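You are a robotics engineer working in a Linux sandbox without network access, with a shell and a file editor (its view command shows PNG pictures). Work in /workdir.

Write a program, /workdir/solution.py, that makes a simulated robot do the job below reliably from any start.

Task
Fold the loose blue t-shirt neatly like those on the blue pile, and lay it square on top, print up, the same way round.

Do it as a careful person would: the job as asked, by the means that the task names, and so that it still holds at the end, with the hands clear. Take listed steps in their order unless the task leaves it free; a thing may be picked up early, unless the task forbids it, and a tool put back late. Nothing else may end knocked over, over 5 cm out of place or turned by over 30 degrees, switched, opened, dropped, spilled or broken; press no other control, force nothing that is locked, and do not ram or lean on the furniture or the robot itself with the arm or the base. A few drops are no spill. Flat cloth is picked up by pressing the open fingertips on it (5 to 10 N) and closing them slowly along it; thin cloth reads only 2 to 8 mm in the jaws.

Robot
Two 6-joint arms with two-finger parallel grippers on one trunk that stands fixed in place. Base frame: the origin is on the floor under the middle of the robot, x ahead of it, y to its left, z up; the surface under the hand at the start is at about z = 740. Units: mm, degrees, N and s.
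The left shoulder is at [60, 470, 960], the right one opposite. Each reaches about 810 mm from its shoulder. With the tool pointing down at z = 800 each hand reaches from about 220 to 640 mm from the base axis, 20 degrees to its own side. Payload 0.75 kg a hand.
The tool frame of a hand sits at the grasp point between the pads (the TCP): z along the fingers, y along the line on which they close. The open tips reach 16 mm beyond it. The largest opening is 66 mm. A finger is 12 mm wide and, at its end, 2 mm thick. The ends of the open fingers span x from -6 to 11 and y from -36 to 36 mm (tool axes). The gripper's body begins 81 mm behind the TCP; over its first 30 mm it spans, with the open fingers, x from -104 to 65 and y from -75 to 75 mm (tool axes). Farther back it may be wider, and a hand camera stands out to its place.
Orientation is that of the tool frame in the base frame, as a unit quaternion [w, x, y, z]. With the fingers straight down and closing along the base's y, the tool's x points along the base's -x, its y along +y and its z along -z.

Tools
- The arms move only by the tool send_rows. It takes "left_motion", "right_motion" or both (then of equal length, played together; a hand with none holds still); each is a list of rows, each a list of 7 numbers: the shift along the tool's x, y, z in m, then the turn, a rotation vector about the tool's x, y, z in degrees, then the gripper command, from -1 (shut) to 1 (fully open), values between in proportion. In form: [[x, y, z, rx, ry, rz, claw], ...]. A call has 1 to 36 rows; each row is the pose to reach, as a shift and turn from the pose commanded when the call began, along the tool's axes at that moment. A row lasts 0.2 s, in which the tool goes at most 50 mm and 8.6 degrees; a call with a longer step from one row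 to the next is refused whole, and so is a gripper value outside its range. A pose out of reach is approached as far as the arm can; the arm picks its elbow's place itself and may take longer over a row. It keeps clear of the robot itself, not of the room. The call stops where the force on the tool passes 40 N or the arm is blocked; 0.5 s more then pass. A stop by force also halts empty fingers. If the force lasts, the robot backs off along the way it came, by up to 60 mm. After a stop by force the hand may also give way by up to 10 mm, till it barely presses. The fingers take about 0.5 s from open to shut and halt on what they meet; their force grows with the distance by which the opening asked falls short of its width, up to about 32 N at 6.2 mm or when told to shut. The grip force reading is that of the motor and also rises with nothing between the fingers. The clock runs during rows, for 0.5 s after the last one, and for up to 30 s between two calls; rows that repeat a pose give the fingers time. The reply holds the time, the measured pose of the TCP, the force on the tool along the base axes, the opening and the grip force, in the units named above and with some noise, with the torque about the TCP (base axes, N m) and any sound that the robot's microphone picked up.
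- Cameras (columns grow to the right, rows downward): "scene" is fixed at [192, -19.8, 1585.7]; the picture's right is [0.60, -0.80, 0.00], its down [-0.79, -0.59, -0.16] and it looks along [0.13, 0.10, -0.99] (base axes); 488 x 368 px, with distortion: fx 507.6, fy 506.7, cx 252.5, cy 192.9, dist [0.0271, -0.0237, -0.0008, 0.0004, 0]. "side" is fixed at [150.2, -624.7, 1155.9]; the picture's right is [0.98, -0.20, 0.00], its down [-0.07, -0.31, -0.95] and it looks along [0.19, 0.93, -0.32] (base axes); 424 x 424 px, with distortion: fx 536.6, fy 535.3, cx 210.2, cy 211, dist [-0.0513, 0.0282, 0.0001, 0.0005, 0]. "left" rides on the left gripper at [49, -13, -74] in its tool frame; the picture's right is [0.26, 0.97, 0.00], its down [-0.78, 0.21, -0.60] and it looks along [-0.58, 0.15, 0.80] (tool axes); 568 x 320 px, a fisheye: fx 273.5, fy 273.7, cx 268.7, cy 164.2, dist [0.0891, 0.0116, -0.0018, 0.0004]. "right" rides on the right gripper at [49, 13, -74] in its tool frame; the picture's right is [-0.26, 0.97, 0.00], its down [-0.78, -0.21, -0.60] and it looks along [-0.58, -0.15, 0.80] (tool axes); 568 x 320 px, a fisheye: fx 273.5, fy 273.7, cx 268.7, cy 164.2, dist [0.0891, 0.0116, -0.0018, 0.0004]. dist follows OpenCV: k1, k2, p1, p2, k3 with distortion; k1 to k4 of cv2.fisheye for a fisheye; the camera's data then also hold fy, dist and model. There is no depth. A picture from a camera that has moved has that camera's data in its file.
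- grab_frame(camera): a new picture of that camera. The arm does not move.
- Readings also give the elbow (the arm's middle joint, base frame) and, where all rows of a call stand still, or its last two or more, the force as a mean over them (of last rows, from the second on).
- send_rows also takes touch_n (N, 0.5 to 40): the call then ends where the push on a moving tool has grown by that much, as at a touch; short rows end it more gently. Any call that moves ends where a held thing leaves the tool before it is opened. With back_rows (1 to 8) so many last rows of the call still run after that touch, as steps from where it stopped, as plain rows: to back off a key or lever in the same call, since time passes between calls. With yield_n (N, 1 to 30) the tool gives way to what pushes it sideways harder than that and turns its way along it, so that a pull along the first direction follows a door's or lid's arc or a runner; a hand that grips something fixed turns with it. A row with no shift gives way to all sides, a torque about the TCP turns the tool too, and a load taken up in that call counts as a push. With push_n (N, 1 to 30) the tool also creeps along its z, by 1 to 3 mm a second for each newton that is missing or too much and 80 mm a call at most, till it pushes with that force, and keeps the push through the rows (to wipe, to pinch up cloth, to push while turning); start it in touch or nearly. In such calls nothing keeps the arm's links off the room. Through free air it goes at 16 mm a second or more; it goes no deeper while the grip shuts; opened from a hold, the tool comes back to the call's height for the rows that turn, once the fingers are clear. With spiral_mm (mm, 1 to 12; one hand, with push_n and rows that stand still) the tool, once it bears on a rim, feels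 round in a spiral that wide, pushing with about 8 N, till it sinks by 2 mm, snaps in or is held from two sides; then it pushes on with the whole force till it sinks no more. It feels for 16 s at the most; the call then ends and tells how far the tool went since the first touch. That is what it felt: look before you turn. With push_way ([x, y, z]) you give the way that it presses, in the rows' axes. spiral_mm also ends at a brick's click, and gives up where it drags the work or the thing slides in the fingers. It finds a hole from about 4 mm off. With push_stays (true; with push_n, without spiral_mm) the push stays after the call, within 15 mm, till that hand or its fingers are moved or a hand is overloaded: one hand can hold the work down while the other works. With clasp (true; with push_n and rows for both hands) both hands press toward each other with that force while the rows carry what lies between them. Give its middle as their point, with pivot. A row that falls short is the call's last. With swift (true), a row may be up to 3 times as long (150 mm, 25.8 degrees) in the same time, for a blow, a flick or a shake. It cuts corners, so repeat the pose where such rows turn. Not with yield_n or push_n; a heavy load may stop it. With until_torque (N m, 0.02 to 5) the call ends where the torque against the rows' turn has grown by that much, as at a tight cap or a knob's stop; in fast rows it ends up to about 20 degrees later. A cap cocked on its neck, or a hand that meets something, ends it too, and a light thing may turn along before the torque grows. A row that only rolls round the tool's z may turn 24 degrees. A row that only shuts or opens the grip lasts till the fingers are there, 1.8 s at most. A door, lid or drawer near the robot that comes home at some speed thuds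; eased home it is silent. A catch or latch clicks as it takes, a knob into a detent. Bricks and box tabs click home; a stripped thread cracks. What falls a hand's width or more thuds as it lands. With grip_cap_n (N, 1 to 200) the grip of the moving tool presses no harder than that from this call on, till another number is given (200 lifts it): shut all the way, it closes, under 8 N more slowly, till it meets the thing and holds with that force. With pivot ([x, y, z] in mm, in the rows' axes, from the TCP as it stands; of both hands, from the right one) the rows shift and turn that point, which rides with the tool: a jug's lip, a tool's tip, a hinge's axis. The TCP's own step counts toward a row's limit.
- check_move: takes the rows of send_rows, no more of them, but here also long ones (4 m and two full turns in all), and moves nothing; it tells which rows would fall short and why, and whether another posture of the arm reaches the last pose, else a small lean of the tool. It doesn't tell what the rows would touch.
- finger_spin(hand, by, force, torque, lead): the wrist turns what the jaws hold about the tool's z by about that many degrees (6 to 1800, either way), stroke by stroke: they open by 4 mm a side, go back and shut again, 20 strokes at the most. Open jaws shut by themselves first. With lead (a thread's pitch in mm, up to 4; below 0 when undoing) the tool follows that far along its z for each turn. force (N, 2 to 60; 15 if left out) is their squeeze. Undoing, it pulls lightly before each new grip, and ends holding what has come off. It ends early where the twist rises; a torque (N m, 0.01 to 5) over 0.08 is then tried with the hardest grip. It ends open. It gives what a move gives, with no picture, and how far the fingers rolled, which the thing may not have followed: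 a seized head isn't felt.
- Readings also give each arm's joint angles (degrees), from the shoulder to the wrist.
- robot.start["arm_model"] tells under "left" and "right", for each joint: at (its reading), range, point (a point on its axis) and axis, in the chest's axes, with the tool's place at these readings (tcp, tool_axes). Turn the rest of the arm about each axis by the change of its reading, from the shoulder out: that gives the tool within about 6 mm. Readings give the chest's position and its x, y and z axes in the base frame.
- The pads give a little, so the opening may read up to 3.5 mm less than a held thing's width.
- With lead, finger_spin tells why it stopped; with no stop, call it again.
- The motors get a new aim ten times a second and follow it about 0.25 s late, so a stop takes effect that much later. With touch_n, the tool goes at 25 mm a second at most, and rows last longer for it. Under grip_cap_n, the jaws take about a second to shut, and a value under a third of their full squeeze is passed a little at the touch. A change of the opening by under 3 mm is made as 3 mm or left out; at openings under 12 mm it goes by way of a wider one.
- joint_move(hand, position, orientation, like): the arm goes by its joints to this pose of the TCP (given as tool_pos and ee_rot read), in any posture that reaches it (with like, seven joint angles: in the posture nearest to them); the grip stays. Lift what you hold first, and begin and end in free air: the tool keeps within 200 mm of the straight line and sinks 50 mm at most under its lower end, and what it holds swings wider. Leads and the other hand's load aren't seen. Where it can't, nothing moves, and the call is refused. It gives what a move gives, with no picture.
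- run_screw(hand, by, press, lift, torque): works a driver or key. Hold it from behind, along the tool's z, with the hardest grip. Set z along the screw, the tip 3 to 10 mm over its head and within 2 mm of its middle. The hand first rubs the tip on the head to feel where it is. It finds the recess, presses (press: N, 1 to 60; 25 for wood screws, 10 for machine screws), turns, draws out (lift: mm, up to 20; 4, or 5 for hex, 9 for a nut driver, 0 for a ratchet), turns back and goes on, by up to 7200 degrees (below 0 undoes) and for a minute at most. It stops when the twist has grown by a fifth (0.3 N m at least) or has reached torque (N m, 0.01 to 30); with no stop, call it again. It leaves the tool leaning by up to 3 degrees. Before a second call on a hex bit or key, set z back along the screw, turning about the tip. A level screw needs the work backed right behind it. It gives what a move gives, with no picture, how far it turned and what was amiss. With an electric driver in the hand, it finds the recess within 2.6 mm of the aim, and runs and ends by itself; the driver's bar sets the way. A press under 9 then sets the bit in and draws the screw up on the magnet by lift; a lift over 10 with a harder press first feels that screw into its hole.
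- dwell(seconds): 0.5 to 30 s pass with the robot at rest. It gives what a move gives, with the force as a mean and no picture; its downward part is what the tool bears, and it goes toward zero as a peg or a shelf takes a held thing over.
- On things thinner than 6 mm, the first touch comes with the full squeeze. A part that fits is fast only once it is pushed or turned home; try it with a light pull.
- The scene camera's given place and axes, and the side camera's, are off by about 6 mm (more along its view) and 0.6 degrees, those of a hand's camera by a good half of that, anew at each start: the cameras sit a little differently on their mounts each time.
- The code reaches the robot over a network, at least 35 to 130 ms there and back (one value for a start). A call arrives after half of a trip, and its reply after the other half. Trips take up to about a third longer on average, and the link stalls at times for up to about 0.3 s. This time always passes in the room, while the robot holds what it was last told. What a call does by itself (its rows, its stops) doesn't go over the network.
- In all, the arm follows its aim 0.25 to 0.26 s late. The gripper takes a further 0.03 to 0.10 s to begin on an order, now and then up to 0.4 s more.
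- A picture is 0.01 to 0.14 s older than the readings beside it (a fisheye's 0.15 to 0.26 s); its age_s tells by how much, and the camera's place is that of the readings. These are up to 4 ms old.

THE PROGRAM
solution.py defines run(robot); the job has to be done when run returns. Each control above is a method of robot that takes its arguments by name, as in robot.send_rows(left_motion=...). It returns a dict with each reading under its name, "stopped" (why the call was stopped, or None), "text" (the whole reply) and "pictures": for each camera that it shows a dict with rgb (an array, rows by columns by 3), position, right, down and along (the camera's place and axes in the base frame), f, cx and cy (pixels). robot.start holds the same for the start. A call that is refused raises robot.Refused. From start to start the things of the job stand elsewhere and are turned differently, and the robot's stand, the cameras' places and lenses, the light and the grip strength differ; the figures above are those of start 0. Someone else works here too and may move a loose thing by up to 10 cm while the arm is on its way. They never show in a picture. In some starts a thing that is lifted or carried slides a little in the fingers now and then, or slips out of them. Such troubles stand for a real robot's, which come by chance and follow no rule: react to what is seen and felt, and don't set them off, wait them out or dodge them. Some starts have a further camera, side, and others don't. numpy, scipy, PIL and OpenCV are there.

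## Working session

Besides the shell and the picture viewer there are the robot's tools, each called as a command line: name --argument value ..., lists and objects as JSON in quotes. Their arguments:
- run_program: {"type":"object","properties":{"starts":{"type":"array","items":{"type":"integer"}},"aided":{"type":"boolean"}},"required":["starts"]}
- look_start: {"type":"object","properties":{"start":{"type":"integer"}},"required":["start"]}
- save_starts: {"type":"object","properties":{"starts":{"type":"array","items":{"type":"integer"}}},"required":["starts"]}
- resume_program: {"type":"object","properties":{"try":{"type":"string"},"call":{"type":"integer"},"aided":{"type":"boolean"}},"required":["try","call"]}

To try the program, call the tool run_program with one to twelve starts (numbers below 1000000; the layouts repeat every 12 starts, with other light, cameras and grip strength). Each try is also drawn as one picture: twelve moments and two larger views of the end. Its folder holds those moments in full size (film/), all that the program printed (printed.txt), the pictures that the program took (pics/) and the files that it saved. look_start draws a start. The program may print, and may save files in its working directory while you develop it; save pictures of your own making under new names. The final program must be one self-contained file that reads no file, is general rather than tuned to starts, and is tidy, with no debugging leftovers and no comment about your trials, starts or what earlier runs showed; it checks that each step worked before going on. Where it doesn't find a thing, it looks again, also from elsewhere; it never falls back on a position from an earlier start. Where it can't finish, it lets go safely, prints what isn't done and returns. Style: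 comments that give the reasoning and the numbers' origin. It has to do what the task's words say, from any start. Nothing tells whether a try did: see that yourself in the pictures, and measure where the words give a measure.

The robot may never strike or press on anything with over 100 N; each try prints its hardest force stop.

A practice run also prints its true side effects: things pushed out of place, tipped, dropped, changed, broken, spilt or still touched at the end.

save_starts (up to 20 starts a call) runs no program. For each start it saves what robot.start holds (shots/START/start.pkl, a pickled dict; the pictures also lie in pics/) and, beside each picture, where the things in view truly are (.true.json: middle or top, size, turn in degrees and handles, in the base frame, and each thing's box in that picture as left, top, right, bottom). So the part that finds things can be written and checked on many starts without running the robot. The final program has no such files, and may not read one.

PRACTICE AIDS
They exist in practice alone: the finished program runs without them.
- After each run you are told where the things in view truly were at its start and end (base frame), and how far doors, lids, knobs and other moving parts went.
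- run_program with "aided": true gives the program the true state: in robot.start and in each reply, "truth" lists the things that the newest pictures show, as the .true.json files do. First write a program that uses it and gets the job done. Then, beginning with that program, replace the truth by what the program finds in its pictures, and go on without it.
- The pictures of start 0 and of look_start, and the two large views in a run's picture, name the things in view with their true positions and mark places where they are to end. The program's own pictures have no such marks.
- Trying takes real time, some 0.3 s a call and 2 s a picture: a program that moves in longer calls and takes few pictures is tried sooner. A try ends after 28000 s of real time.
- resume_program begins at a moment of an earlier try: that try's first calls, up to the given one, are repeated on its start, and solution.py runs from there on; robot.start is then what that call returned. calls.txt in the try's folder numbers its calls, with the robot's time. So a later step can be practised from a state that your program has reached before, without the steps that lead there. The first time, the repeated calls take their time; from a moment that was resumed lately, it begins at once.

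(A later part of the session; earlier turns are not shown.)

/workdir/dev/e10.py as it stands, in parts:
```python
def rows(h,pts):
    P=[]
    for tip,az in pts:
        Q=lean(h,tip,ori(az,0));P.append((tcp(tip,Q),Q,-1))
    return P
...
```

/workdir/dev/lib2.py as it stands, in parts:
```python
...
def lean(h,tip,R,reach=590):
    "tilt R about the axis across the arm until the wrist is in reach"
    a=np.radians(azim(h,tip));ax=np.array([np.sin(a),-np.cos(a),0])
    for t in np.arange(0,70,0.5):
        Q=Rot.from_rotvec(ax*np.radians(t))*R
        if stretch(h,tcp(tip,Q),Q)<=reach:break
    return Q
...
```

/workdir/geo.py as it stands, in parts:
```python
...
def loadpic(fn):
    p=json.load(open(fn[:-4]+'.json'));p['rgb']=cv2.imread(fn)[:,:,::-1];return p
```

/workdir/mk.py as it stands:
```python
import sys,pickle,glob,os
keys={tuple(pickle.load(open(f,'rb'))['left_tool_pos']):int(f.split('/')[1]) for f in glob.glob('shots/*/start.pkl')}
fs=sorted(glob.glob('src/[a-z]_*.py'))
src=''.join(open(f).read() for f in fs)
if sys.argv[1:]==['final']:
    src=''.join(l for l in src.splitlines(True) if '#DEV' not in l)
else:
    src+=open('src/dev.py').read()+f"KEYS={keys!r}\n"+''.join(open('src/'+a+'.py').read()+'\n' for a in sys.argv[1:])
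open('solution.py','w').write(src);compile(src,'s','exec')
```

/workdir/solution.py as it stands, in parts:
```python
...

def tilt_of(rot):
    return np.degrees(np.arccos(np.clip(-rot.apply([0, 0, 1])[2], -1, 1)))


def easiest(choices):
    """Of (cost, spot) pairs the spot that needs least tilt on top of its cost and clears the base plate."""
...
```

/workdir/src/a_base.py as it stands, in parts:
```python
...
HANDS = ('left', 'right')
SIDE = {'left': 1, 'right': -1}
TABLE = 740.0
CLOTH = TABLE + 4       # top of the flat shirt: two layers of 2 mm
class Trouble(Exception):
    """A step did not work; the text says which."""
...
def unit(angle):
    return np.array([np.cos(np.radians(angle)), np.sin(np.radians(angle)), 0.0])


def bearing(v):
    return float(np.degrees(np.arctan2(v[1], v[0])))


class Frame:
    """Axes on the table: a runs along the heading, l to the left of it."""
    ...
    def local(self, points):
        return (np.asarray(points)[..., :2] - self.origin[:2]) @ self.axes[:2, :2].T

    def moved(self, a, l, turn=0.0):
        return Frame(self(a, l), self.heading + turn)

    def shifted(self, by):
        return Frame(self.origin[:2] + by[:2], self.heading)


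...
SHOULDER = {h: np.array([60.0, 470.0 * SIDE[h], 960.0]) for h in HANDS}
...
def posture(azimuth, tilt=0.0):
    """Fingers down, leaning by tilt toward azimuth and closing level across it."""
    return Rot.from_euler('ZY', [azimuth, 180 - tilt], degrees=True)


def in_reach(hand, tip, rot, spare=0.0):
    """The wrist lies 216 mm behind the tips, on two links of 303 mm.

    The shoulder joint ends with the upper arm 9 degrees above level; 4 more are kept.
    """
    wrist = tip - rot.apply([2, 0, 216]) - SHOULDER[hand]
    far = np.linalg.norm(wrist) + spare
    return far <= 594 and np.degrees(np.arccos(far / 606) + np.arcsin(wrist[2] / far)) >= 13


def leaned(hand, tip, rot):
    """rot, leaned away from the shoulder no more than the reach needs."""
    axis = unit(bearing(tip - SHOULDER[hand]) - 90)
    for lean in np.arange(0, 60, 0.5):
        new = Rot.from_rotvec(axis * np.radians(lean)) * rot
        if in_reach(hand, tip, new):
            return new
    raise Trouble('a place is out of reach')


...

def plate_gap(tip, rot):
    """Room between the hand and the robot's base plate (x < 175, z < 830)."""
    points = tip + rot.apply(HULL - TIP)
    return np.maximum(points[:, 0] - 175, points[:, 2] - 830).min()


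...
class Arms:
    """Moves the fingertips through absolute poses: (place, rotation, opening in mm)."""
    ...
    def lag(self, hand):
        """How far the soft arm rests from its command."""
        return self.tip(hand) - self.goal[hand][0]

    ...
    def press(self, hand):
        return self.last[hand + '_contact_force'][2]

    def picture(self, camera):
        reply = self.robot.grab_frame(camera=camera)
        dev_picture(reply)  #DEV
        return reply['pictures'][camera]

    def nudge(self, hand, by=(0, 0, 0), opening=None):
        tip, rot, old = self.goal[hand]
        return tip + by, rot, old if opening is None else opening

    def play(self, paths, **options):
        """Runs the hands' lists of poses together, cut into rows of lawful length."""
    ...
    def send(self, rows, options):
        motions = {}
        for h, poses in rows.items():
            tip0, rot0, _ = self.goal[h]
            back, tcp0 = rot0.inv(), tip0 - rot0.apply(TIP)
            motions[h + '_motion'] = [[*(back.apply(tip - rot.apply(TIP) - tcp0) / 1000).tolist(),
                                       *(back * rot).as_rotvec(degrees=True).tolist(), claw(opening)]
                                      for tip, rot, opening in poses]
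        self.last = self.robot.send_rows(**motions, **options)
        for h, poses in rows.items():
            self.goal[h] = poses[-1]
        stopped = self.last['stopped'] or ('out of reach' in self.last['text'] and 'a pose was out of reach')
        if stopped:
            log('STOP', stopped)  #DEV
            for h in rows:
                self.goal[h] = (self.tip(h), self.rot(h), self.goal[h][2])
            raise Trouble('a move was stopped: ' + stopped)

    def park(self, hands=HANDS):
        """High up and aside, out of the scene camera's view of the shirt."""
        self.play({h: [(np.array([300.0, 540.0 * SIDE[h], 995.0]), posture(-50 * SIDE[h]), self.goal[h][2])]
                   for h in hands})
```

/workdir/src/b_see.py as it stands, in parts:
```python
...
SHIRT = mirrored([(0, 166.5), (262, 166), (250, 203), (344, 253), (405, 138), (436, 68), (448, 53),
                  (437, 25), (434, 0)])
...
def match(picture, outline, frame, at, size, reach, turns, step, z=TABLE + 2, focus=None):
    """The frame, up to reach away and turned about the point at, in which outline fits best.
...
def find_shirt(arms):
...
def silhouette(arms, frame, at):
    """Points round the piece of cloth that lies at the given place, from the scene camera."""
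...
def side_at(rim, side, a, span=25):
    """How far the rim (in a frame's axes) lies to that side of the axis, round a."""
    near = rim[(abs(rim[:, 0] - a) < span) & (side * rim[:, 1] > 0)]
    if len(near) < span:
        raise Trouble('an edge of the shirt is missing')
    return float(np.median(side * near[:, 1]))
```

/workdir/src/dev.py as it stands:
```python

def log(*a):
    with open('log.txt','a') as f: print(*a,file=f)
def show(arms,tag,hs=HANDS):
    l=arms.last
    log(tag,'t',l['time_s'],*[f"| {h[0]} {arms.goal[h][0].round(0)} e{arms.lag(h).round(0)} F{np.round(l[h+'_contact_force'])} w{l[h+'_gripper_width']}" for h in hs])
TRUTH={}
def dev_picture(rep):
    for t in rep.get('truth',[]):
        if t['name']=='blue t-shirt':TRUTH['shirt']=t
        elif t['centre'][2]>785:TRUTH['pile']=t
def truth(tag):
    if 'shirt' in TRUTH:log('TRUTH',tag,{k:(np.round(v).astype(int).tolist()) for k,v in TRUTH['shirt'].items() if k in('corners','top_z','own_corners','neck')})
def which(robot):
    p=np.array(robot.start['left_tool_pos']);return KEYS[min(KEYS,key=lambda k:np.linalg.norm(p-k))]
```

View /workdir/m.png

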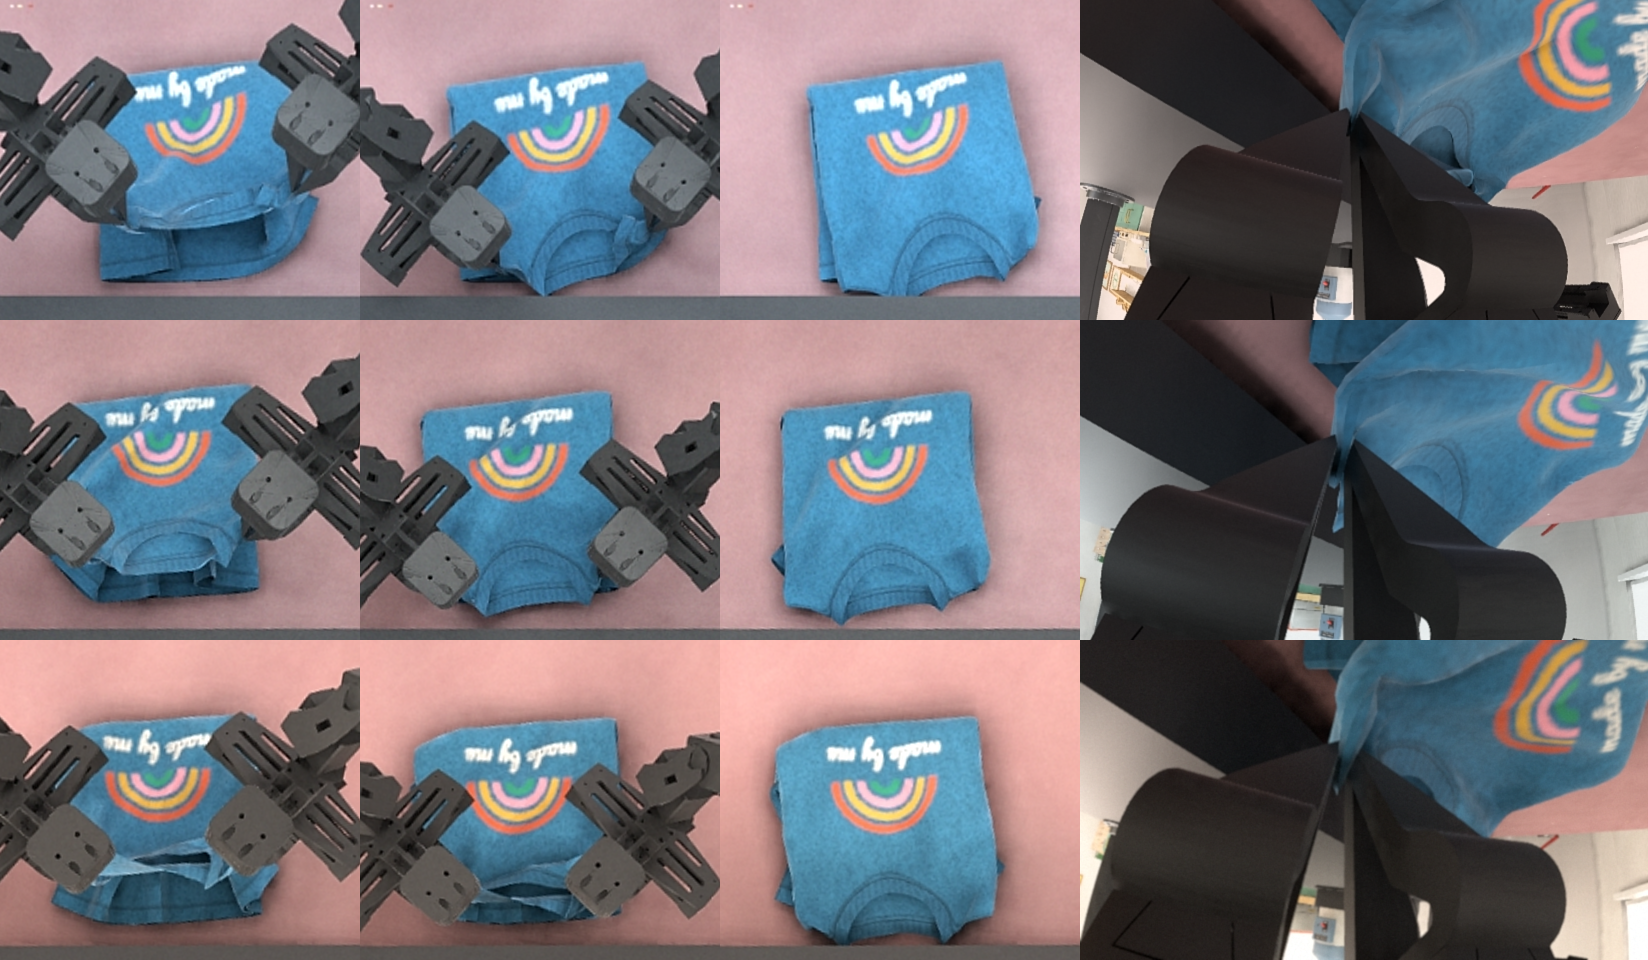

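```bash
cd /workdir; python - <<'E'
s=open('src/a_base.py').read()
a=s.index('def leaned');b=s.index('def plate_gap')
s=s[:a]+'''def reached(hand, tip, rot):
    """The pose nearest to this one that is in reach: it leans out first, then falls short.

    At 48 degrees the hand's camera comes down to the level of the tips.
    """
    out = bearing(tip - SHOULDER[hand])
    while not in_reach(hand, tip, rot):
        if tilt_of(rot) < 48:
            rot = Rot.from_rotvec(unit(out - 90) * np.radians(0.5)) * rot
        else:
            tip = tip - unit(out)
    return tip, rot


def level_posture(hand, tip, azimuth, least=0, spare=6):
    """Posture in which both fingertips meet the table at tip, or None if there is none."""
    for tilt in range(least, 47, 2):
        if in_reach(hand, np.r_[tip[:2], TABLE - 10], posture(azimuth, tilt), spare):
            return posture(azimuth, tilt)
    return None


'''+s[b:]
s=s.replace('def in_reach','''def tilt_of(rot):
    return np.degrees(np.arccos(np.clip(-rot.apply([0, 0, 1])[2], -1, 1)))


def in_reach''')
s=s.replace('''        stopped = self.last['stopped'] or ('out of reach' in self.last['text'] and 'a pose was out of reach')
''','''        stopped = self.last['stopped'] or ('out of reach' in self.last['text'] and 'a pose was out of reach')
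        if 'out of reach' in self.last['text']: log([l for l in self.last['text'].split('\\n') if 'out of reach' in l], {h: (p[-1][0].round(), tilt_of(p[-1][1]).round()) for h, p in rows.items()})  #DEV
''')
open('src/a_base.py','w').write(s)
E
cat > src/c_grip.py <<'E'

# ---------------------------------------------------------------- gripping

class Spot:
    """A place at the cloth's edge, and how a hand stands over it.

    The joints' readings are off by a centimetre or two at the tips, differently in each posture.
    The hand's camera shares that error, so a close-up from just above the spot gives the frame
    in which this hand, in this posture, truly meets it.

    edge is the point of the outline to look at and at the place for the tips, both in the frame;
    the cloth is top high there, and its outline lies at z.
    """

    def __init__(self, hand, outline, frame, edge, at, azimuth, opening=44, top=CLOTH, z=TABLE + 2, least=0):
        self.hand, self.outline, self.frame = hand, outline, frame
        self.edge, self.at = np.array(edge, float), np.array(at, float)
        self.azimuth, self.opening, self.top, self.z, self.least = azimuth, opening, top, z, least
        self.rot, self.lag = None, np.zeros(3)

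    def place(self, z=0.0):
        return self.frame(*self.at, z)

    def hover(self, heights):
        """Poses over the spot. Far out, the hand turns toward its arm's line, along which it can lean."""
        wish = self.frame.heading + self.azimuth
        toward = np.sign(bearing(self.place() - SHOULDER[self.hand]) - wish)
        options = [(turn, level_posture(self.hand, self.place(), wish + toward * turn, self.least)) for turn in range(0, 36, 5)]
        options = [(turn + tilt_of(rot), rot) for turn, rot in options if rot is not None]
        if not options:
            raise Trouble('a place to grip is out of reach')
        self.rot = min(options, key=lambda option: option[0])[1]
        return [pose(self.hand, self.place(self.top + up), self.rot, self.opening) for up in heights]


def pose(hand, tip, rot, opening=0):
    """The nearest pose that is clear of the base plate and in reach."""
    while plate_gap(tip, rot) < 8:
        tip = tip + [1, 0, 0]
    return (*reached(hand, tip, rot), opening)


def aim(arms, spots, approach=(90, 50, 22)):
    """Hovers 22 mm over the spots and moves their frames to where the hands' cameras see them."""
    for _ in range(4):
        arms.play({s.hand: s.hover(approach) for s in spots})
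        again = []
        for s in spots:
            frame, fit = match(arms.picture(s.hand), s.outline, s.frame, s.edge, 80, 36,
                               range(-12, 13, 2), 1, z=s.z, focus=40)
            shift = frame(*s.edge) - s.frame(*s.edge)
            log('aim', s.hand, shift[:2].round(), round(frame.heading - s.frame.heading), round(fit, 2), 'lag', arms.lag(s.hand).round(), 'tilt', tilt_of(s.rot).round())  #DEV
            if fit < 0.75:
                raise Trouble('the cloth is not where it was seen')
            s.frame = s.frame.shifted(shift)
            s.lag = arms.lag(s.hand) * [1, 1, 0]
            # The camera's tilt is uncertain, so only what lies near the tips is measured well.
            if np.linalg.norm(shift) > 14:
                again.append(s)
        spots, approach = again, (22,)
        if not spots:
            return
    raise Trouble('the cloth could not be aimed at')


def press_down(arms, hands, force):
    """Lowers the hands until they read that force; the arm gives about 1 mm for each newton."""
    for _ in range(5):
        short = {h: force - arms.press(h) for h in hands}
        short = {h: n for h, n in short.items() if (n > 1.5 or arms.lag(h)[2] < 8) and arms.lag(h)[2] < 18}
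        if not short:
            return
        lower = {h: arms.nudge(h, (0, 0, -np.clip(1.1 * n, 3, 7))) for h, n in short.items()}
        arms.play({h: [pose(h, *lower[h])] for h in short})


def pinch(arms, spots):
    """Presses the open tips on the spots and shuts them; a hand that got nothing tries again."""
    approach = (90, 50, 22)
    for force in (12, 14, 16):      # as read; some of it is the joints' friction
        aim(arms, spots, approach)
        paths = {}
        for s in spots:
            # Pressing makes the tips skid about 2 mm away from the shoulder.
            place = s.place() - s.lag - 2 * unit(bearing(s.place() - SHOULDER[s.hand]))
            paths[s.hand] = [pose(s.hand, place + [0, 0, z], s.rot, s.opening)
                             for z in np.linspace(s.top + 20, CLOTH - 9, 4)]
        arms.play(paths)
        press_down(arms, paths, force)
        show(arms, 'down', paths)  #DEV
        arms.play({s.hand: [arms.nudge(s.hand, opening=0)] for s in spots}, grip_cap_n=25)
        show(arms, 'shut', paths)  #DEV
        # Empty jaws read 0; one fold of this cloth reads more than 1 mm.
        spots, approach = [s for s in spots if arms.width(s.hand) < 0.6], (22,)
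        if not spots:
            return
        log('MISS', [s.hand for s in spots])  #DEV
        arms.play({s.hand: [arms.nudge(s.hand, (0, 0, 30), s.opening)] for s in spots})
    raise Trouble('the cloth could not be pinched')


def let_go(arms, hands, opening=30):
    arms.play({h: [pose(h, *arms.nudge(h, (0, 0, up), opening)) for up in (0, 20, 50, 90)] for h in hands})


def brush_off(arms, ways, length, opening, gap=9):
    """Lets go of an edge that has been turned over.

    What lay in the jaws is curled right round and would fall back on itself, so the open fingers
    go on just over the cloth and brush it flat. Touching would push the cloth into a pleat, so
    its level is felt first, and the soft arm's height is set right at every step.
    """
    arms.play({h: [pose(h, *arms.nudge(h, (0, 0, CLOTH + 2 - arms.goal[h][0][2])))] for h in ways})
    press_down(arms, ways, 8)
    level = {h: arms.tip(h)[2] + gap for h in ways}
    show(arms, 'felt', ways)  #DEV
    arms.play({h: [pose(h, *arms.nudge(h, (0, 0, level[h] + 6 - arms.goal[h][0][2])))] for h in ways})
    for step in (0, 0, *[length / 3] * 3):
        arms.play({h: [pose(h, *arms.nudge(h, way * step + [0, 0, np.clip(level[h] - arms.tip(h)[2], -5, 8)], opening))]
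                   for h, way in ways.items()})
        log('  brush', [round(arms.tip(h)[2] - level[h] + gap) for h in ways])  #DEV
    arms.play({h: [pose(h, *arms.nudge(h, way * on + [0, 0, up])) for on, up in ((8, 20), (8, 50), (0, 90))]
               for h, way in ways.items()})

E
cat > src/d_fold.py <<'E'

# ----------------------------------------------------------------- folding

HALF_WIDTH = 92     # the shirts on the pile are 189 mm wide and 229 mm long


def hand_on(side):
    return 'left' if side > 0 else 'right'


def locate(arms, outline, frame, reach=60):
    """Where the shirt, with this outline, has got to from frame."""
    frame, fit = match(arms.picture('scene'), outline, frame, (225, 0), 290, reach, range(-14, 15), 2)
    log('locate', frame.origin[:2].round(), frame.heading, round(fit, 2))  #DEV
    if fit < 0.85:
        raise Trouble('the shirt does not lie as it should')
    return frame


def swing(arms, hand, to, height, azimuths, steps=16):
    """Carries the held edge over to a place, on half an ellipse."""
    start = arms.goal[hand][0]
    arms.play({hand: [pose(hand, start + (to - start) * (1 - np.cos(u * np.pi)) / 2 + [0, 0, height * np.sin(u * np.pi)],
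                           posture(azimuths[0] * (1 - u) + azimuths[1] * u))
                      for u in np.linspace(0, 1, steps + 1)[1:]]})


def fold_side(arms, frame, outline, side, width, other):
    """Turns one side over the back by its cuff, leaving width on that side of the middle.

    other(a) is the width of the other side. Gives the shirt's frame.
    """
    hand, cuff = hand_on(side), np.array([315, 238 * side])
    # Across the middle of the cuff: one finger 11 mm off the cloth, the other 33 mm on it.
    spot = Spot(hand, outline, frame, cuff, cuff - 11 * unit(118 * side)[:2], 28 * side)
    pinch(arms, [spot])

    # The shirt is pulled (pushed cloth would buckle) until this hand can reach across its middle.
    pull = max(-side * frame(340, 0)[1] - 5, 6)
    start = spot.place(CLOTH + 15)
    arms.play({hand: [pose(hand, start + [0.1 * pull * u, side * pull * u, 0], posture(frame.heading + 28 * side))
                      for u in np.linspace(0, 1, 3 + int(pull / 15))]})
    frame = locate(arms, outline, frame.shifted(np.array([0, side * (pull + 10)])))

    # The cloth leaves the jaws 211 mm from the middle. A fold takes up twice its depth, and 14 mm
    # go into its round edge. Aiming a little toward the collar keeps the side seam taut, so that
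    # the hem turns over too. The cuff is mirrored as it goes over, and the hand turns with it.
    travel, home = 2 * (211 - width) - 14, arms.goal[hand][0]
    out, over = frame.heading + 28 * side, frame.heading - 28 * side
    swing(arms, hand, home + (frame(VAR['skew'], -side * (travel - 6), 3) - frame.origin), VAR['arc'] * travel, (out, over))
    for _ in range(4):
        rim = frame.local(silhouette(arms, frame, (120, 0)))
        hem, waist = [side_at(rim, 1, a) + side_at(rim, -1, a) - other(a) - width for a in (40, 190)]
        log('too wide', round(hem), round(waist), arms.goal[hand][0].round(), tilt_of(arms.goal[hand][1]).round())  #DEV
        if max(hem, waist) < 4 or _ == 3:
            break
        # The fold is the line halfway between where the cuff lay and where it is held.
        along = np.clip((hem - waist) * travel / 150, 0, 25)
        across = np.clip(2 * (waist - 125 * along / travel), -6, 20)
        swing(arms, hand, arms.goal[hand][0] + frame(along, -side * across) - frame.origin, 12, (over, over), 4)
    brush_off(arms, {hand: unit(frame.heading - 100 * side)}, 42, 36)
    arms.park()
    return frame


def fold_sides(arms):
    frame = find_shirt(arms)
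    # First the side on which the shirt lies; for the second it is pulled to the middle.
    side = 1 if frame(340, 0)[1] > 0 else -1
    frame = fold_side(arms, frame, SHIRT, side, HALF_WIDTH, lambda a: 166.5)

    outline = SHIRT.copy()
    folded = side * outline[:, 1] > HALF_WIDTH
    outline[folded] = [(424 if a > 100 else 0, side * HALF_WIDTH) for a, _ in outline[folded]]
    frame = locate(arms, outline, frame, 30)
    rim = frame.local(silhouette(arms, frame, (225, 0)))
    first = {a: side_at(rim, side, a) + side_at(rim, -side, min(a, 190)) - 166.5 for a in (40, 190, 360)}
    log('first', {a: round(w) for a, w in first.items()})  #DEV
    truth('first')  #DEV
    width = np.clip(2 * HALF_WIDTH - first[190], HALF_WIDTH - 6, HALF_WIDTH + 5)
    return fold_side(arms, frame, outline, -side, width, first.get)


def find_strip(arms, frame):
    """The frame of the shirt with both sides folded (origin at the middle of the hem), and its rim."""
    points = silhouette(arms, frame, (225, 0))
    for _ in range(2):
        rim = frame.local(points)
        near, far = [(side_at(rim, 1, a) - side_at(rim, -1, a)) / 2 for a in (70, 360)]
        frame = frame.moved(70, near, bearing((290, far - near))).moved(-70, 0)
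        rim = frame.local(points)
        frame = frame.moved(np.median(rim[(abs(rim[:, 1]) < 60) & (rim[:, 0] < 200), 0]), 0)
    rim = frame.local(points)
    log('strip', frame.origin[:2].round(), round(frame.heading, 1), 'len', rim[:, 0].max().round(),  #DEV
        'w', [round(side_at(rim, 1, a) + side_at(rim, -1, a)) for a in (35, 120, 220, 300, 380)])  #DEV
    truth('second')  #DEV
    return frame, rim


def draw_near(arms, frame, rim):
    """Pulls the strip by its hem until both hands reach its shoulders. Gives its frame and rim."""
    for _ in range(2):
        # 22 mm are kept for the error of the arms' readings.
        if abs(frame.heading) < 9 and all(
                level_posture(hand_on(side), frame(408, 82 * side), -40 * side, spare=22) for side in (1, -1)):
            break
        hand = hand_on(frame.origin[1])
        spot = Spot(hand, rim, frame, (0, 0), (10, 0), -90 * SIDE[hand], opening=40)
        pinch(arms, [spot])
        # Pulled sideways at its hem, the strip turns about a point 305 mm up. The hem ends 20 mm
        # from the base plate; the pinch itself has drawn it 15 mm on.
        sideways = 305 * np.radians(frame.heading) * 0.8
        by = np.array([min(195 + 15 - frame.origin[0], 0), sideways, 0])
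        start = spot.place(CLOTH + 12)
        arms.play({hand: [pose(hand, start + by * u, Rot.from_euler('y', 20 * u, degrees=True) * spot.rot)
                          for u in np.linspace(0, 1, 4 + int(np.linalg.norm(by) / 15))]})
        let_go(arms, [hand], 26)
        arms.park()
        frame, rim = find_strip(arms, Frame(frame.origin + by, 0.2 * frame.heading))
    return frame, rim


def fold_in_half(arms, frame, rim):
    """Lays the collar end over the hem, by both shoulder corners, which brings the print up."""
    shoulders, hems = [], []
    for side in (1, -1):
        diagonal = unit(45 * side)[:2]
        corner = rim[np.argmax(rim @ diagonal)]
        shoulders.append(Spot(hand_on(side), rim, frame, corner, corner - 14 * diagonal, -45 * side, opening=40, z=TABLE + 7))
        # The hands lean inward as they land, which keeps their bodies apart.
        hems.append(Spot(hand_on(side), rim, frame, (12, side * side_at(rim, side, 30)), (25, side * 80), -135 * side,
                         opening=66, top=CLOTH + 2, z=TABLE + 5, least=32))
    log('corners', [s.edge.round() for s in shoulders])  #DEV
    aim(arms, hems)
    arms.play({s.hand: s.hover([110]) for s in hems})
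    arms.play({s.hand: [pose(s.hand, frame(230, SIDE[s.hand] * 110, CLOTH + 130), posture(frame.heading - 90 * SIDE[s.hand], 40), 40)] for s in hems})
    pinch(arms, shoulders)
    paths = {}
    for s, hem in zip(shoulders, hems):
        side, paths[s.hand] = SIDE[s.hand], []
        # The corner was drawn 18 mm along its diagonal into the jaws.
        start = s.place(CLOTH + 12)
        end = hem.frame(440 - s.at[0] + VAR['land'], s.at[1] - 11 * side, CLOTH + 28) - hem.lag
        for u in np.linspace(0, 1, 25)[1:]:
            tip = start + (end - start) * (1 - np.cos(u * np.pi)) / 2 + [0, -side * 6 * np.sin(u * np.pi), 120 * np.sin(u * np.pi)]
            k = np.clip((u - 0.1) / 0.7, 0, 1)
            tilt = tilt_of(s.rot) * (1 - k) + 32 * k + 8 * np.sin(k * np.pi)
            paths[s.hand].append(pose(s.hand, tip, posture(frame.heading - side * (45 + 90 * k), tilt)))
    arms.play(paths)
    show(arms, 'land')  #DEV
    arms.picture('scene')  #DEV
    brush_off(arms, {h: unit(frame.heading + 135 * SIDE[h]) for h in HANDS}, 24, 30, gap=12)
    arms.park()

E
cat > src/x2.py <<'E'
VAR={}
def run(robot):
    arms=Arms(robot);k=which(robot);VAR.update(skew=22,arc=(0.32,0.42)[k%2],land=10);log(VAR)
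    try:
        arms.park();F,rim=find_strip(arms,fold_sides(arms));F,rim=draw_near(arms,F,rim)
        fold_in_half(arms,F,rim);arms.picture('scene');truth('half')
    except Trouble as e:
        log('TROUBLE',e);print(e)
E
python - <<'E'
s=open('/workdir/src/dev.py').read()
s=s.replace("def truth(tag):\n","def truth(tag):\n    log('MARK',tag,N[0])\n").replace("TRUTH={}\ndef dev_picture(rep):\n","TRUTH={};N=[0]\ndef dev_picture(rep):\n    N[0]+='scene' in rep['pictures']\n")
open('/workdir/src/dev.py','w').write(s)
open('/workdir/tm.py','w').write('''# usage: tm.py run marks(comma) scale cols xr yr [z]: the scene picture last taken before each mark
import sys,glob,os;from geo import *
sc=float(sys.argv[3]);cols=int(sys.argv[4]);xr=eval(sys.argv[5]);yr=eval(sys.argv[6]);z=float(sys.argv[7]) if sys.argv[7:] else 748;ims=[]
for m in sys.argv[2].split(','):
  for r in sorted(glob.glob(f'/workdir/runs/{sys.argv[1]}*'),key=lambda r:int(r.split('start')[1])):
    fs=sorted(glob.glob(r+'/pics/*scene.png'));t,_,o=m.partition('-')
    n=[int(l.split()[2]) for l in open(r+'/log.txt') if l.startswith('MARK '+t+' ')]
    if n:
        f=fs[n[-1]-int(o or 0)];im=top(loadpic(f),z,xr,yr,sc);cv2.putText(im,r.split('start')[1]+' '+os.path.basename(f)[:3],(3,14),0,0.45,(0,255,255),1);ims.append(im)
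while len(ims)%cols:ims.append(ims[0]*0)
cv2.imwrite('/workdir/m.png',np.vstack([np.hstack(ims[i:i+cols]) for i in range(0,len(ims),cols)]))
''')
E
python mk.py x2
```

```text
(no output)
```

run_program --starts '[0,1,2,3,5,6,10,11]' --aided true

```text
start 0: the program ran to its end; ended at 111 s after 91 calls; force stops 0; side effects: none; picture: runs/019_start0/film.png
truly, at the start (base frame, mm): blue t-shirt middle [457.0, -1.0, 742.0], its own corners (two of the hem, then the upper outer ends) [[304.0, -242.0, 742.0], [180.0, 67.0, 742.0], [469.0, 276.0, 743.0], [657.0, -192.0, 743.0]], the middle of its top edge [645.0, 75.0, 742.0], 100% lying open; folded blue t-shirt middle [363.0, 419.0, 792.0], turned -88.0 degrees; folded blue t-shirt middle [376.0, 420.0, 771.0], turned -87.0 degrees; folded blue t-shirt middle [369.0, 423.0, 750.0], turned -90.0 degrees
truly, at the end (base frame, mm): blue t-shirt middle [314.0, -11.0, 756.0], its own corners (two of the hem, then the upper outer ends) [[271.0, -133.0, 742.0], [206.0, 54.0, 753.0], [302.0, 44.0, 745.0], [260.0, -37.0, 753.0]], the middle of its top edge [218.0, -20.0, 759.0], 27% lying open; folded blue t-shirt middle [363.0, 419.0, 792.0], turned -88.0 degrees; folded blue t-shirt middle [376.0, 420.0, 771.0], turned -87.0 degrees; folded blue t-shirt middle [369.0, 423.0, 750.0], turned -90.0 degrees

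start 1: the program ran to its end; ended at 100 s after 86 calls; force stops 0; side effects: none; picture: runs/019_start1/film.png
truly, at the start (base frame, mm): blue t-shirt middle [432.0, 64.0, 742.0], its own corners (two of the hem, then the upper outer ends) [[191.0, -89.0, 742.0], [211.0, 244.0, 742.0], [562.0, 309.0, 743.0], [532.0, -195.0, 743.0]], the middle of its top edge [635.0, 52.0, 742.0], 100% lying open
truly, at the end (base frame, mm): blue t-shirt middle [348.0, 6.0, 755.0], its own corners (two of the hem, then the upper outer ends) [[259.0, -117.0, 743.0], [239.0, 87.0, 755.0], [368.0, 41.0, 749.0], [357.0, 9.0, 745.0]], the middle of its top edge [256.0, 12.0, 753.0], 30% lying open; folded blue t-shirt middle [372.0, 536.0, 792.0], turned -116.0 degrees; folded blue t-shirt middle [379.0, 533.0, 771.0], turned -115.0 degrees; folded blue t-shirt middle [376.0, 541.0, 750.0], turned -117.0 degrees

start 2: the program ran to its end; ended at 108 s after 94 calls; force stops 0; side effects: none; picture: runs/019_start2/film.png
truly, at the start (base frame, mm): blue t-shirt middle [458.0, 93.0, 742.0], its own corners (two of the hem, then the upper outer ends) [[243.0, -95.0, 742.0], [212.0, 237.0, 742.0], [549.0, 355.0, 743.0], [596.0, -148.0, 743.0]], the middle of its top edge [660.0, 112.0, 742.0], 100% lying open
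truly, at the end (base frame, mm): blue t-shirt middle [317.0, -6.0, 756.0], its own corners (two of the hem, then the upper outer ends) [[274.0, -131.0, 742.0], [262.0, 130.0, 751.0], [278.0, 65.0, 749.0], [271.0, -92.0, 745.0]], the middle of its top edge [219.0, -7.0, 750.0], 28% lying open; folded blue t-shirt middle [398.0, 500.0, 792.0], turned -115.0 degrees; folded blue t-shirt middle [405.0, 496.0, 771.0], turned -113.0 degrees; folded blue t-shirt middle [401.0, 506.0, 750.0], turned -116.0 degrees

start 3: the program ran to its end; ended at 67 s after 60 calls; force stops 0; side effects: none; picture: runs/019_start3/film.png
truly, at the start (base frame, mm): blue t-shirt middle [438.0, 28.0, 742.0], its own corners (two of the hem, then the upper outer ends) [[197.0, -123.0, 742.0], [218.0, 209.0, 742.0], [569.0, 273.0, 743.0], [537.0, -231.0, 743.0]], the middle of its top edge [641.0, 16.0, 742.0], 100% lying open; folded blue t-shirt middle [375.0, 505.0, 792.0], turned -114.0 degrees
truly, at the end (base frame, mm): blue t-shirt middle [461.0, -12.0, 748.0], its own corners (two of the hem, then the upper outer ends) [[263.0, -134.0, 742.0], [253.0, 100.0, 751.0], [563.0, -80.0, 750.0], [593.0, -15.0, 763.0]], the middle of its top edge [644.0, -40.0, 742.0], 56% lying open
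the cloth could not be pinched

start 5: the program ran to its end; ended at 82 s after 70 calls; force stops 0; side effects: none; picture: runs/019_start5/film.png
truly, at the start (base frame, mm): blue t-shirt middle [446.0, -66.0, 742.0], its own corners (two of the hem, then the upper outer ends) [[228.0, -250.0, 742.0], [202.0, 82.0, 742.0], [541.0, 194.0, 743.0], [580.0, -308.0, 743.0]], the middle of its top edge [648.0, -50.0, 742.0], 100% lying open; folded blue t-shirt middle [395.0, 393.0, 792.0], turned -90.0 degrees
truly, at the end (base frame, mm): blue t-shirt middle [431.0, 5.0, 749.0], its own corners (two of the hem, then the upper outer ends) [[218.0, -104.0, 755.0], [255.0, 141.0, 742.0], [589.0, -11.0, 755.0], [556.0, 31.0, 751.0]], the middle of its top edge [607.0, 17.0, 742.0], 54% lying open; folded blue t-shirt middle [395.0, 393.0, 792.0], turned -90.0 degrees; folded blue t-shirt middle [407.0, 392.0, 771.0], turned -89.0 degrees; folded blue t-shirt middle [399.0, 396.0, 750.0], turned -92.0 degrees
a move was stopped: a pose was out of reach

start 6: the program ran to its end; ended at 109 s after 90 calls; force stops 0; side effects: none; picture: runs/019_start6/film.png
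truly, at the start (base frame, mm): blue t-shirt middle [444.0, -66.0, 742.0], its own corners (two of the hem, then the upper outer ends) [[216.0, -238.0, 742.0], [209.0, 95.0, 742.0], [553.0, 189.0, 743.0], [565.0, -316.0, 743.0]], the middle of its top edge [647.0, -61.0, 742.0], 100% lying open; folded blue t-shirt middle [398.0, 495.0, 792.0], turned -70.0 degrees; folded blue t-shirt middle [409.0, 496.0, 771.0], turned -69.0 degrees; folded blue t-shirt middle [402.0, 501.0, 750.0], turned -72.0 degrees
truly, at the end (base frame, mm): blue t-shirt middle [314.0, 2.0, 758.0], its own corners (two of the hem, then the upper outer ends) [[209.0, -100.0, 757.0], [238.0, 65.0, 745.0], [315.0, 95.0, 754.0], [341.0, -48.0, 759.0]], the middle of its top edge [225.0, -13.0, 749.0], 27% lying open; folded blue t-shirt middle [398.0, 495.0, 792.0], turned -70.0 degrees; folded blue t-shirt middle [409.0, 496.0, 771.0], turned -69.0 degrees; folded blue t-shirt middle [402.0, 501.0, 750.0], turned -72.0 degrees

start 10: the program ran to its end; ended at 99 s after 82 calls; force stops 0; side effects: none; picture: runs/019_start10/film.png
truly, at the start (base frame, mm): blue t-shirt middle [460.0, 68.0, 742.0], its own corners (two of the hem, then the upper outer ends) [[231.0, -102.0, 742.0], [226.0, 231.0, 742.0], [569.0, 321.0, 742.0], [579.0, -183.0, 743.0]], the middle of its top edge [663.0, 71.0, 742.0], 100% lying open; folded blue t-shirt middle [371.0, 412.0, 792.0], turned -70.0 degrees; folded blue t-shirt middle [382.0, 411.0, 771.0], turned -68.0 degrees; folded blue t-shirt middle [374.0, 416.0, 750.0], turned -71.0 degrees
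truly, at the end (base frame, mm): blue t-shirt middle [332.0, -17.0, 756.0], its own corners (two of the hem, then the upper outer ends) [[277.0, -110.0, 742.0], [219.0, 64.0, 755.0], [345.0, -10.0, 745.0], [270.0, -40.0, 757.0]], the middle of its top edge [232.0, -21.0, 759.0], 27% lying open; folded blue t-shirt middle [371.0, 412.0, 792.0], turned -70.0 degrees; folded blue t-shirt middle [382.0, 411.0, 771.0], turned -68.0 degrees; folded blue t-shirt middle [374.0, 416.0, 750.0], turned -71.0 degrees

start 11: the program ran to its end; ended at 102 s after 88 calls; force stops 0; side effects: none; picture: runs/019_start11/film.png
truly, at the start (base frame, mm): blue t-shirt middle [437.0, 20.0, 742.0], its own corners (two of the hem, then the upper outer ends) [[199.0, -137.0, 742.0], [213.0, 196.0, 742.0], [563.0, 267.0, 743.0], [541.0, -237.0, 743.0]], the middle of its top edge [640.0, 11.0, 742.0], 100% lying open; folded blue t-shirt middle [344.0, 496.0, 792.0], turned -64.0 degrees; folded blue t-shirt middle [354.0, 495.0, 771.0], turned -63.0 degrees; folded blue t-shirt middle [346.0, 497.0, 750.0], turned -66.0 degrees
truly, at the end (base frame, mm): blue t-shirt middle [311.0, -1.0, 756.0], its own corners (two of the hem, then the upper outer ends) [[242.0, -131.0, 744.0], [246.0, 144.0, 747.0], [293.0, 19.0, 749.0], [301.0, 0.0, 745.0]], the middle of its top edge [211.0, 11.0, 752.0], 28% lying open; folded blue t-shirt middle [344.0, 496.0, 792.0], turned -64.0 degrees; folded blue t-shirt middle [346.0, 497.0, 750.0], turned -66.0 degrees
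```

```bash
cd /workdir; python tm.py 019 second,half 1.5 8 "(170,680)" "(-170,170)"; grep -E "^(too|first|strip|TROUBLE|MISS|STOP|\[)" runs/019_start*/log.txt | cut -c10-170 | sed 's/.log.txt//'
```

```text
start0:too wide -18 0 [559.  58. 762.] 15.0
start0:first {40: 94, 190: 86, 360: 100}
start0:too wide 42 -1 [598.   9. 762.] 41.0
start0:too wide -2 -14 [618.   5. 762.] 48.0
start0:strip [271. -68.] 11.4 len 418.0 w [194, 184, 169, 194, 174]
start0:strip [208. -30.] 3.0 len 429.0 w [188, 169, 165, 188, 211]
start1:too wide 2 4 [552.  77. 762.] 11.0
start1:too wide -2 2 [552.  68. 762.] 12.0
start1:first {40: 82, 190: 86, 360: 104}
start1:too wide -25 11 [573. -18. 762.] 26.0
start1:too wide -35 4 [574.   2. 762.] 31.0
start1:strip [241.  30.] -6.5 len 418.0 w [224, 191, 176, 191, 182]
start1:strip [214.  15.] -2.3 len 423.0 w [221, 188, 173, 191, 199]
start10:too wide 0 0 [567.  90. 762.] 12.0
start10:first {40: 95, 190: 89, 360: 94}
start10:too wide 31 0 [615. -22. 762.] 37.0
start10:too wide -62 -15 [639. -31. 762.] 45.0
start10:strip [277.  46.] -13.5 len 415.0 w [169, 172, 168, 189, 174]
start10:strip [212. -11.] 0.4 len 426.0 w [165, 161, 166, 189, 210]
start11:too wide 24 -2 [550.  31. 762.] 18.0
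start11:too wide -20 -4 [575.  37. 762.] 23.0
start11:first {40: 76, 190: 82, 360: 102}
start11:too wide -10 6 [572. -17. 762.] 27.0
start11:too wide -9 6 [573.  -6. 762.] 29.0
start11:too wide -10 3 [574.   5. 762.] 32.0
start11:strip [261.  36.] -7.0 len 418.0 w [252, 197, 157, 185, 184]
start11:strip [207.  10.] -0.5 len 437.0 w [229, 185, 159, 185, 205]
start2:too wide 50 6 [573. 128. 762.] 7.0
start2:too wide 1 -6 [597. 137. 762.] 11.0
start2:first {40: 93, 190: 78, 360: 113}
start2:too wide 22 4 [621. -20. 762.] 41.0
start2:too wide -32 -12 [644. -27. 762.] 48.0
start2:strip [294.  28.] -6.7 len 425.0 w [222, 183, 169, 197, 224]
start2:strip [206.   5.] -1.4 len 435.0 w [200, 180, 167, 194, 226]
start3:too wide -12 -4 [554.  47. 762.] 16.0
start3:first {40: 86, 190: 82, 360: 96}
start3:too wide -22 0 [574. -20. 762.] 27.0
start3:strip [237.  13.] -8.1 len 419.0 w [245, 197, 170, 194, 185]
start3:MISS ['left']
start3:MISS ['left']
start3:MISS ['left']
start3:TROUBLE the cloth could not be pinched
start5:too wide 27 12 [562. -84. 762.] 12.0
start5:too wide -22 0 [585. -86. 762.] 16.0
start5:first {40: 82, 190: 80, 360: 112}
start5:too wide 35 21 [605.  24. 762.] 34.0
start5:too wide 5 7 [629.  10. 762.] 48.0
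start5:too wide 4 8 [624.   2. 762.] 48.0
start5:too wide 6 8 [617.  -6. 762.] 48.0
start5:strip [283. -24.] 8.0 len 401.0 w [223, 221, 159, 199, 124]
start5:strip [213.   2.] 2.1 len 415.0 w [222, 214, 154, 194, 172]
start5:["left hand out of reach, approached as far as the arm can: row 2 (row 2: the arm would meet the robot's body; short by 5.0 mm and 0.0 degrees)"] 
start5:STOP a pose was out of reach
start5:TROUBLE a move was stopped: a pose was out of reach
start6:too wide -40 4 [561. -85. 762.] 11.0
start6:first {40: 70, 190: 96, 360: 104}
start6:too wide 9 -13 [608.   2. 762.] 41.0
start6:too wide -19 -25 [631.  12. 762.] 48.0
start6:strip [296. -62.] 14.6 len 403.0 w [190, 193, 147, 180, 117]
start6:strip [214.  -5.] 1.2 len 413.0 w [206, 184, 143, 178, 141]
```

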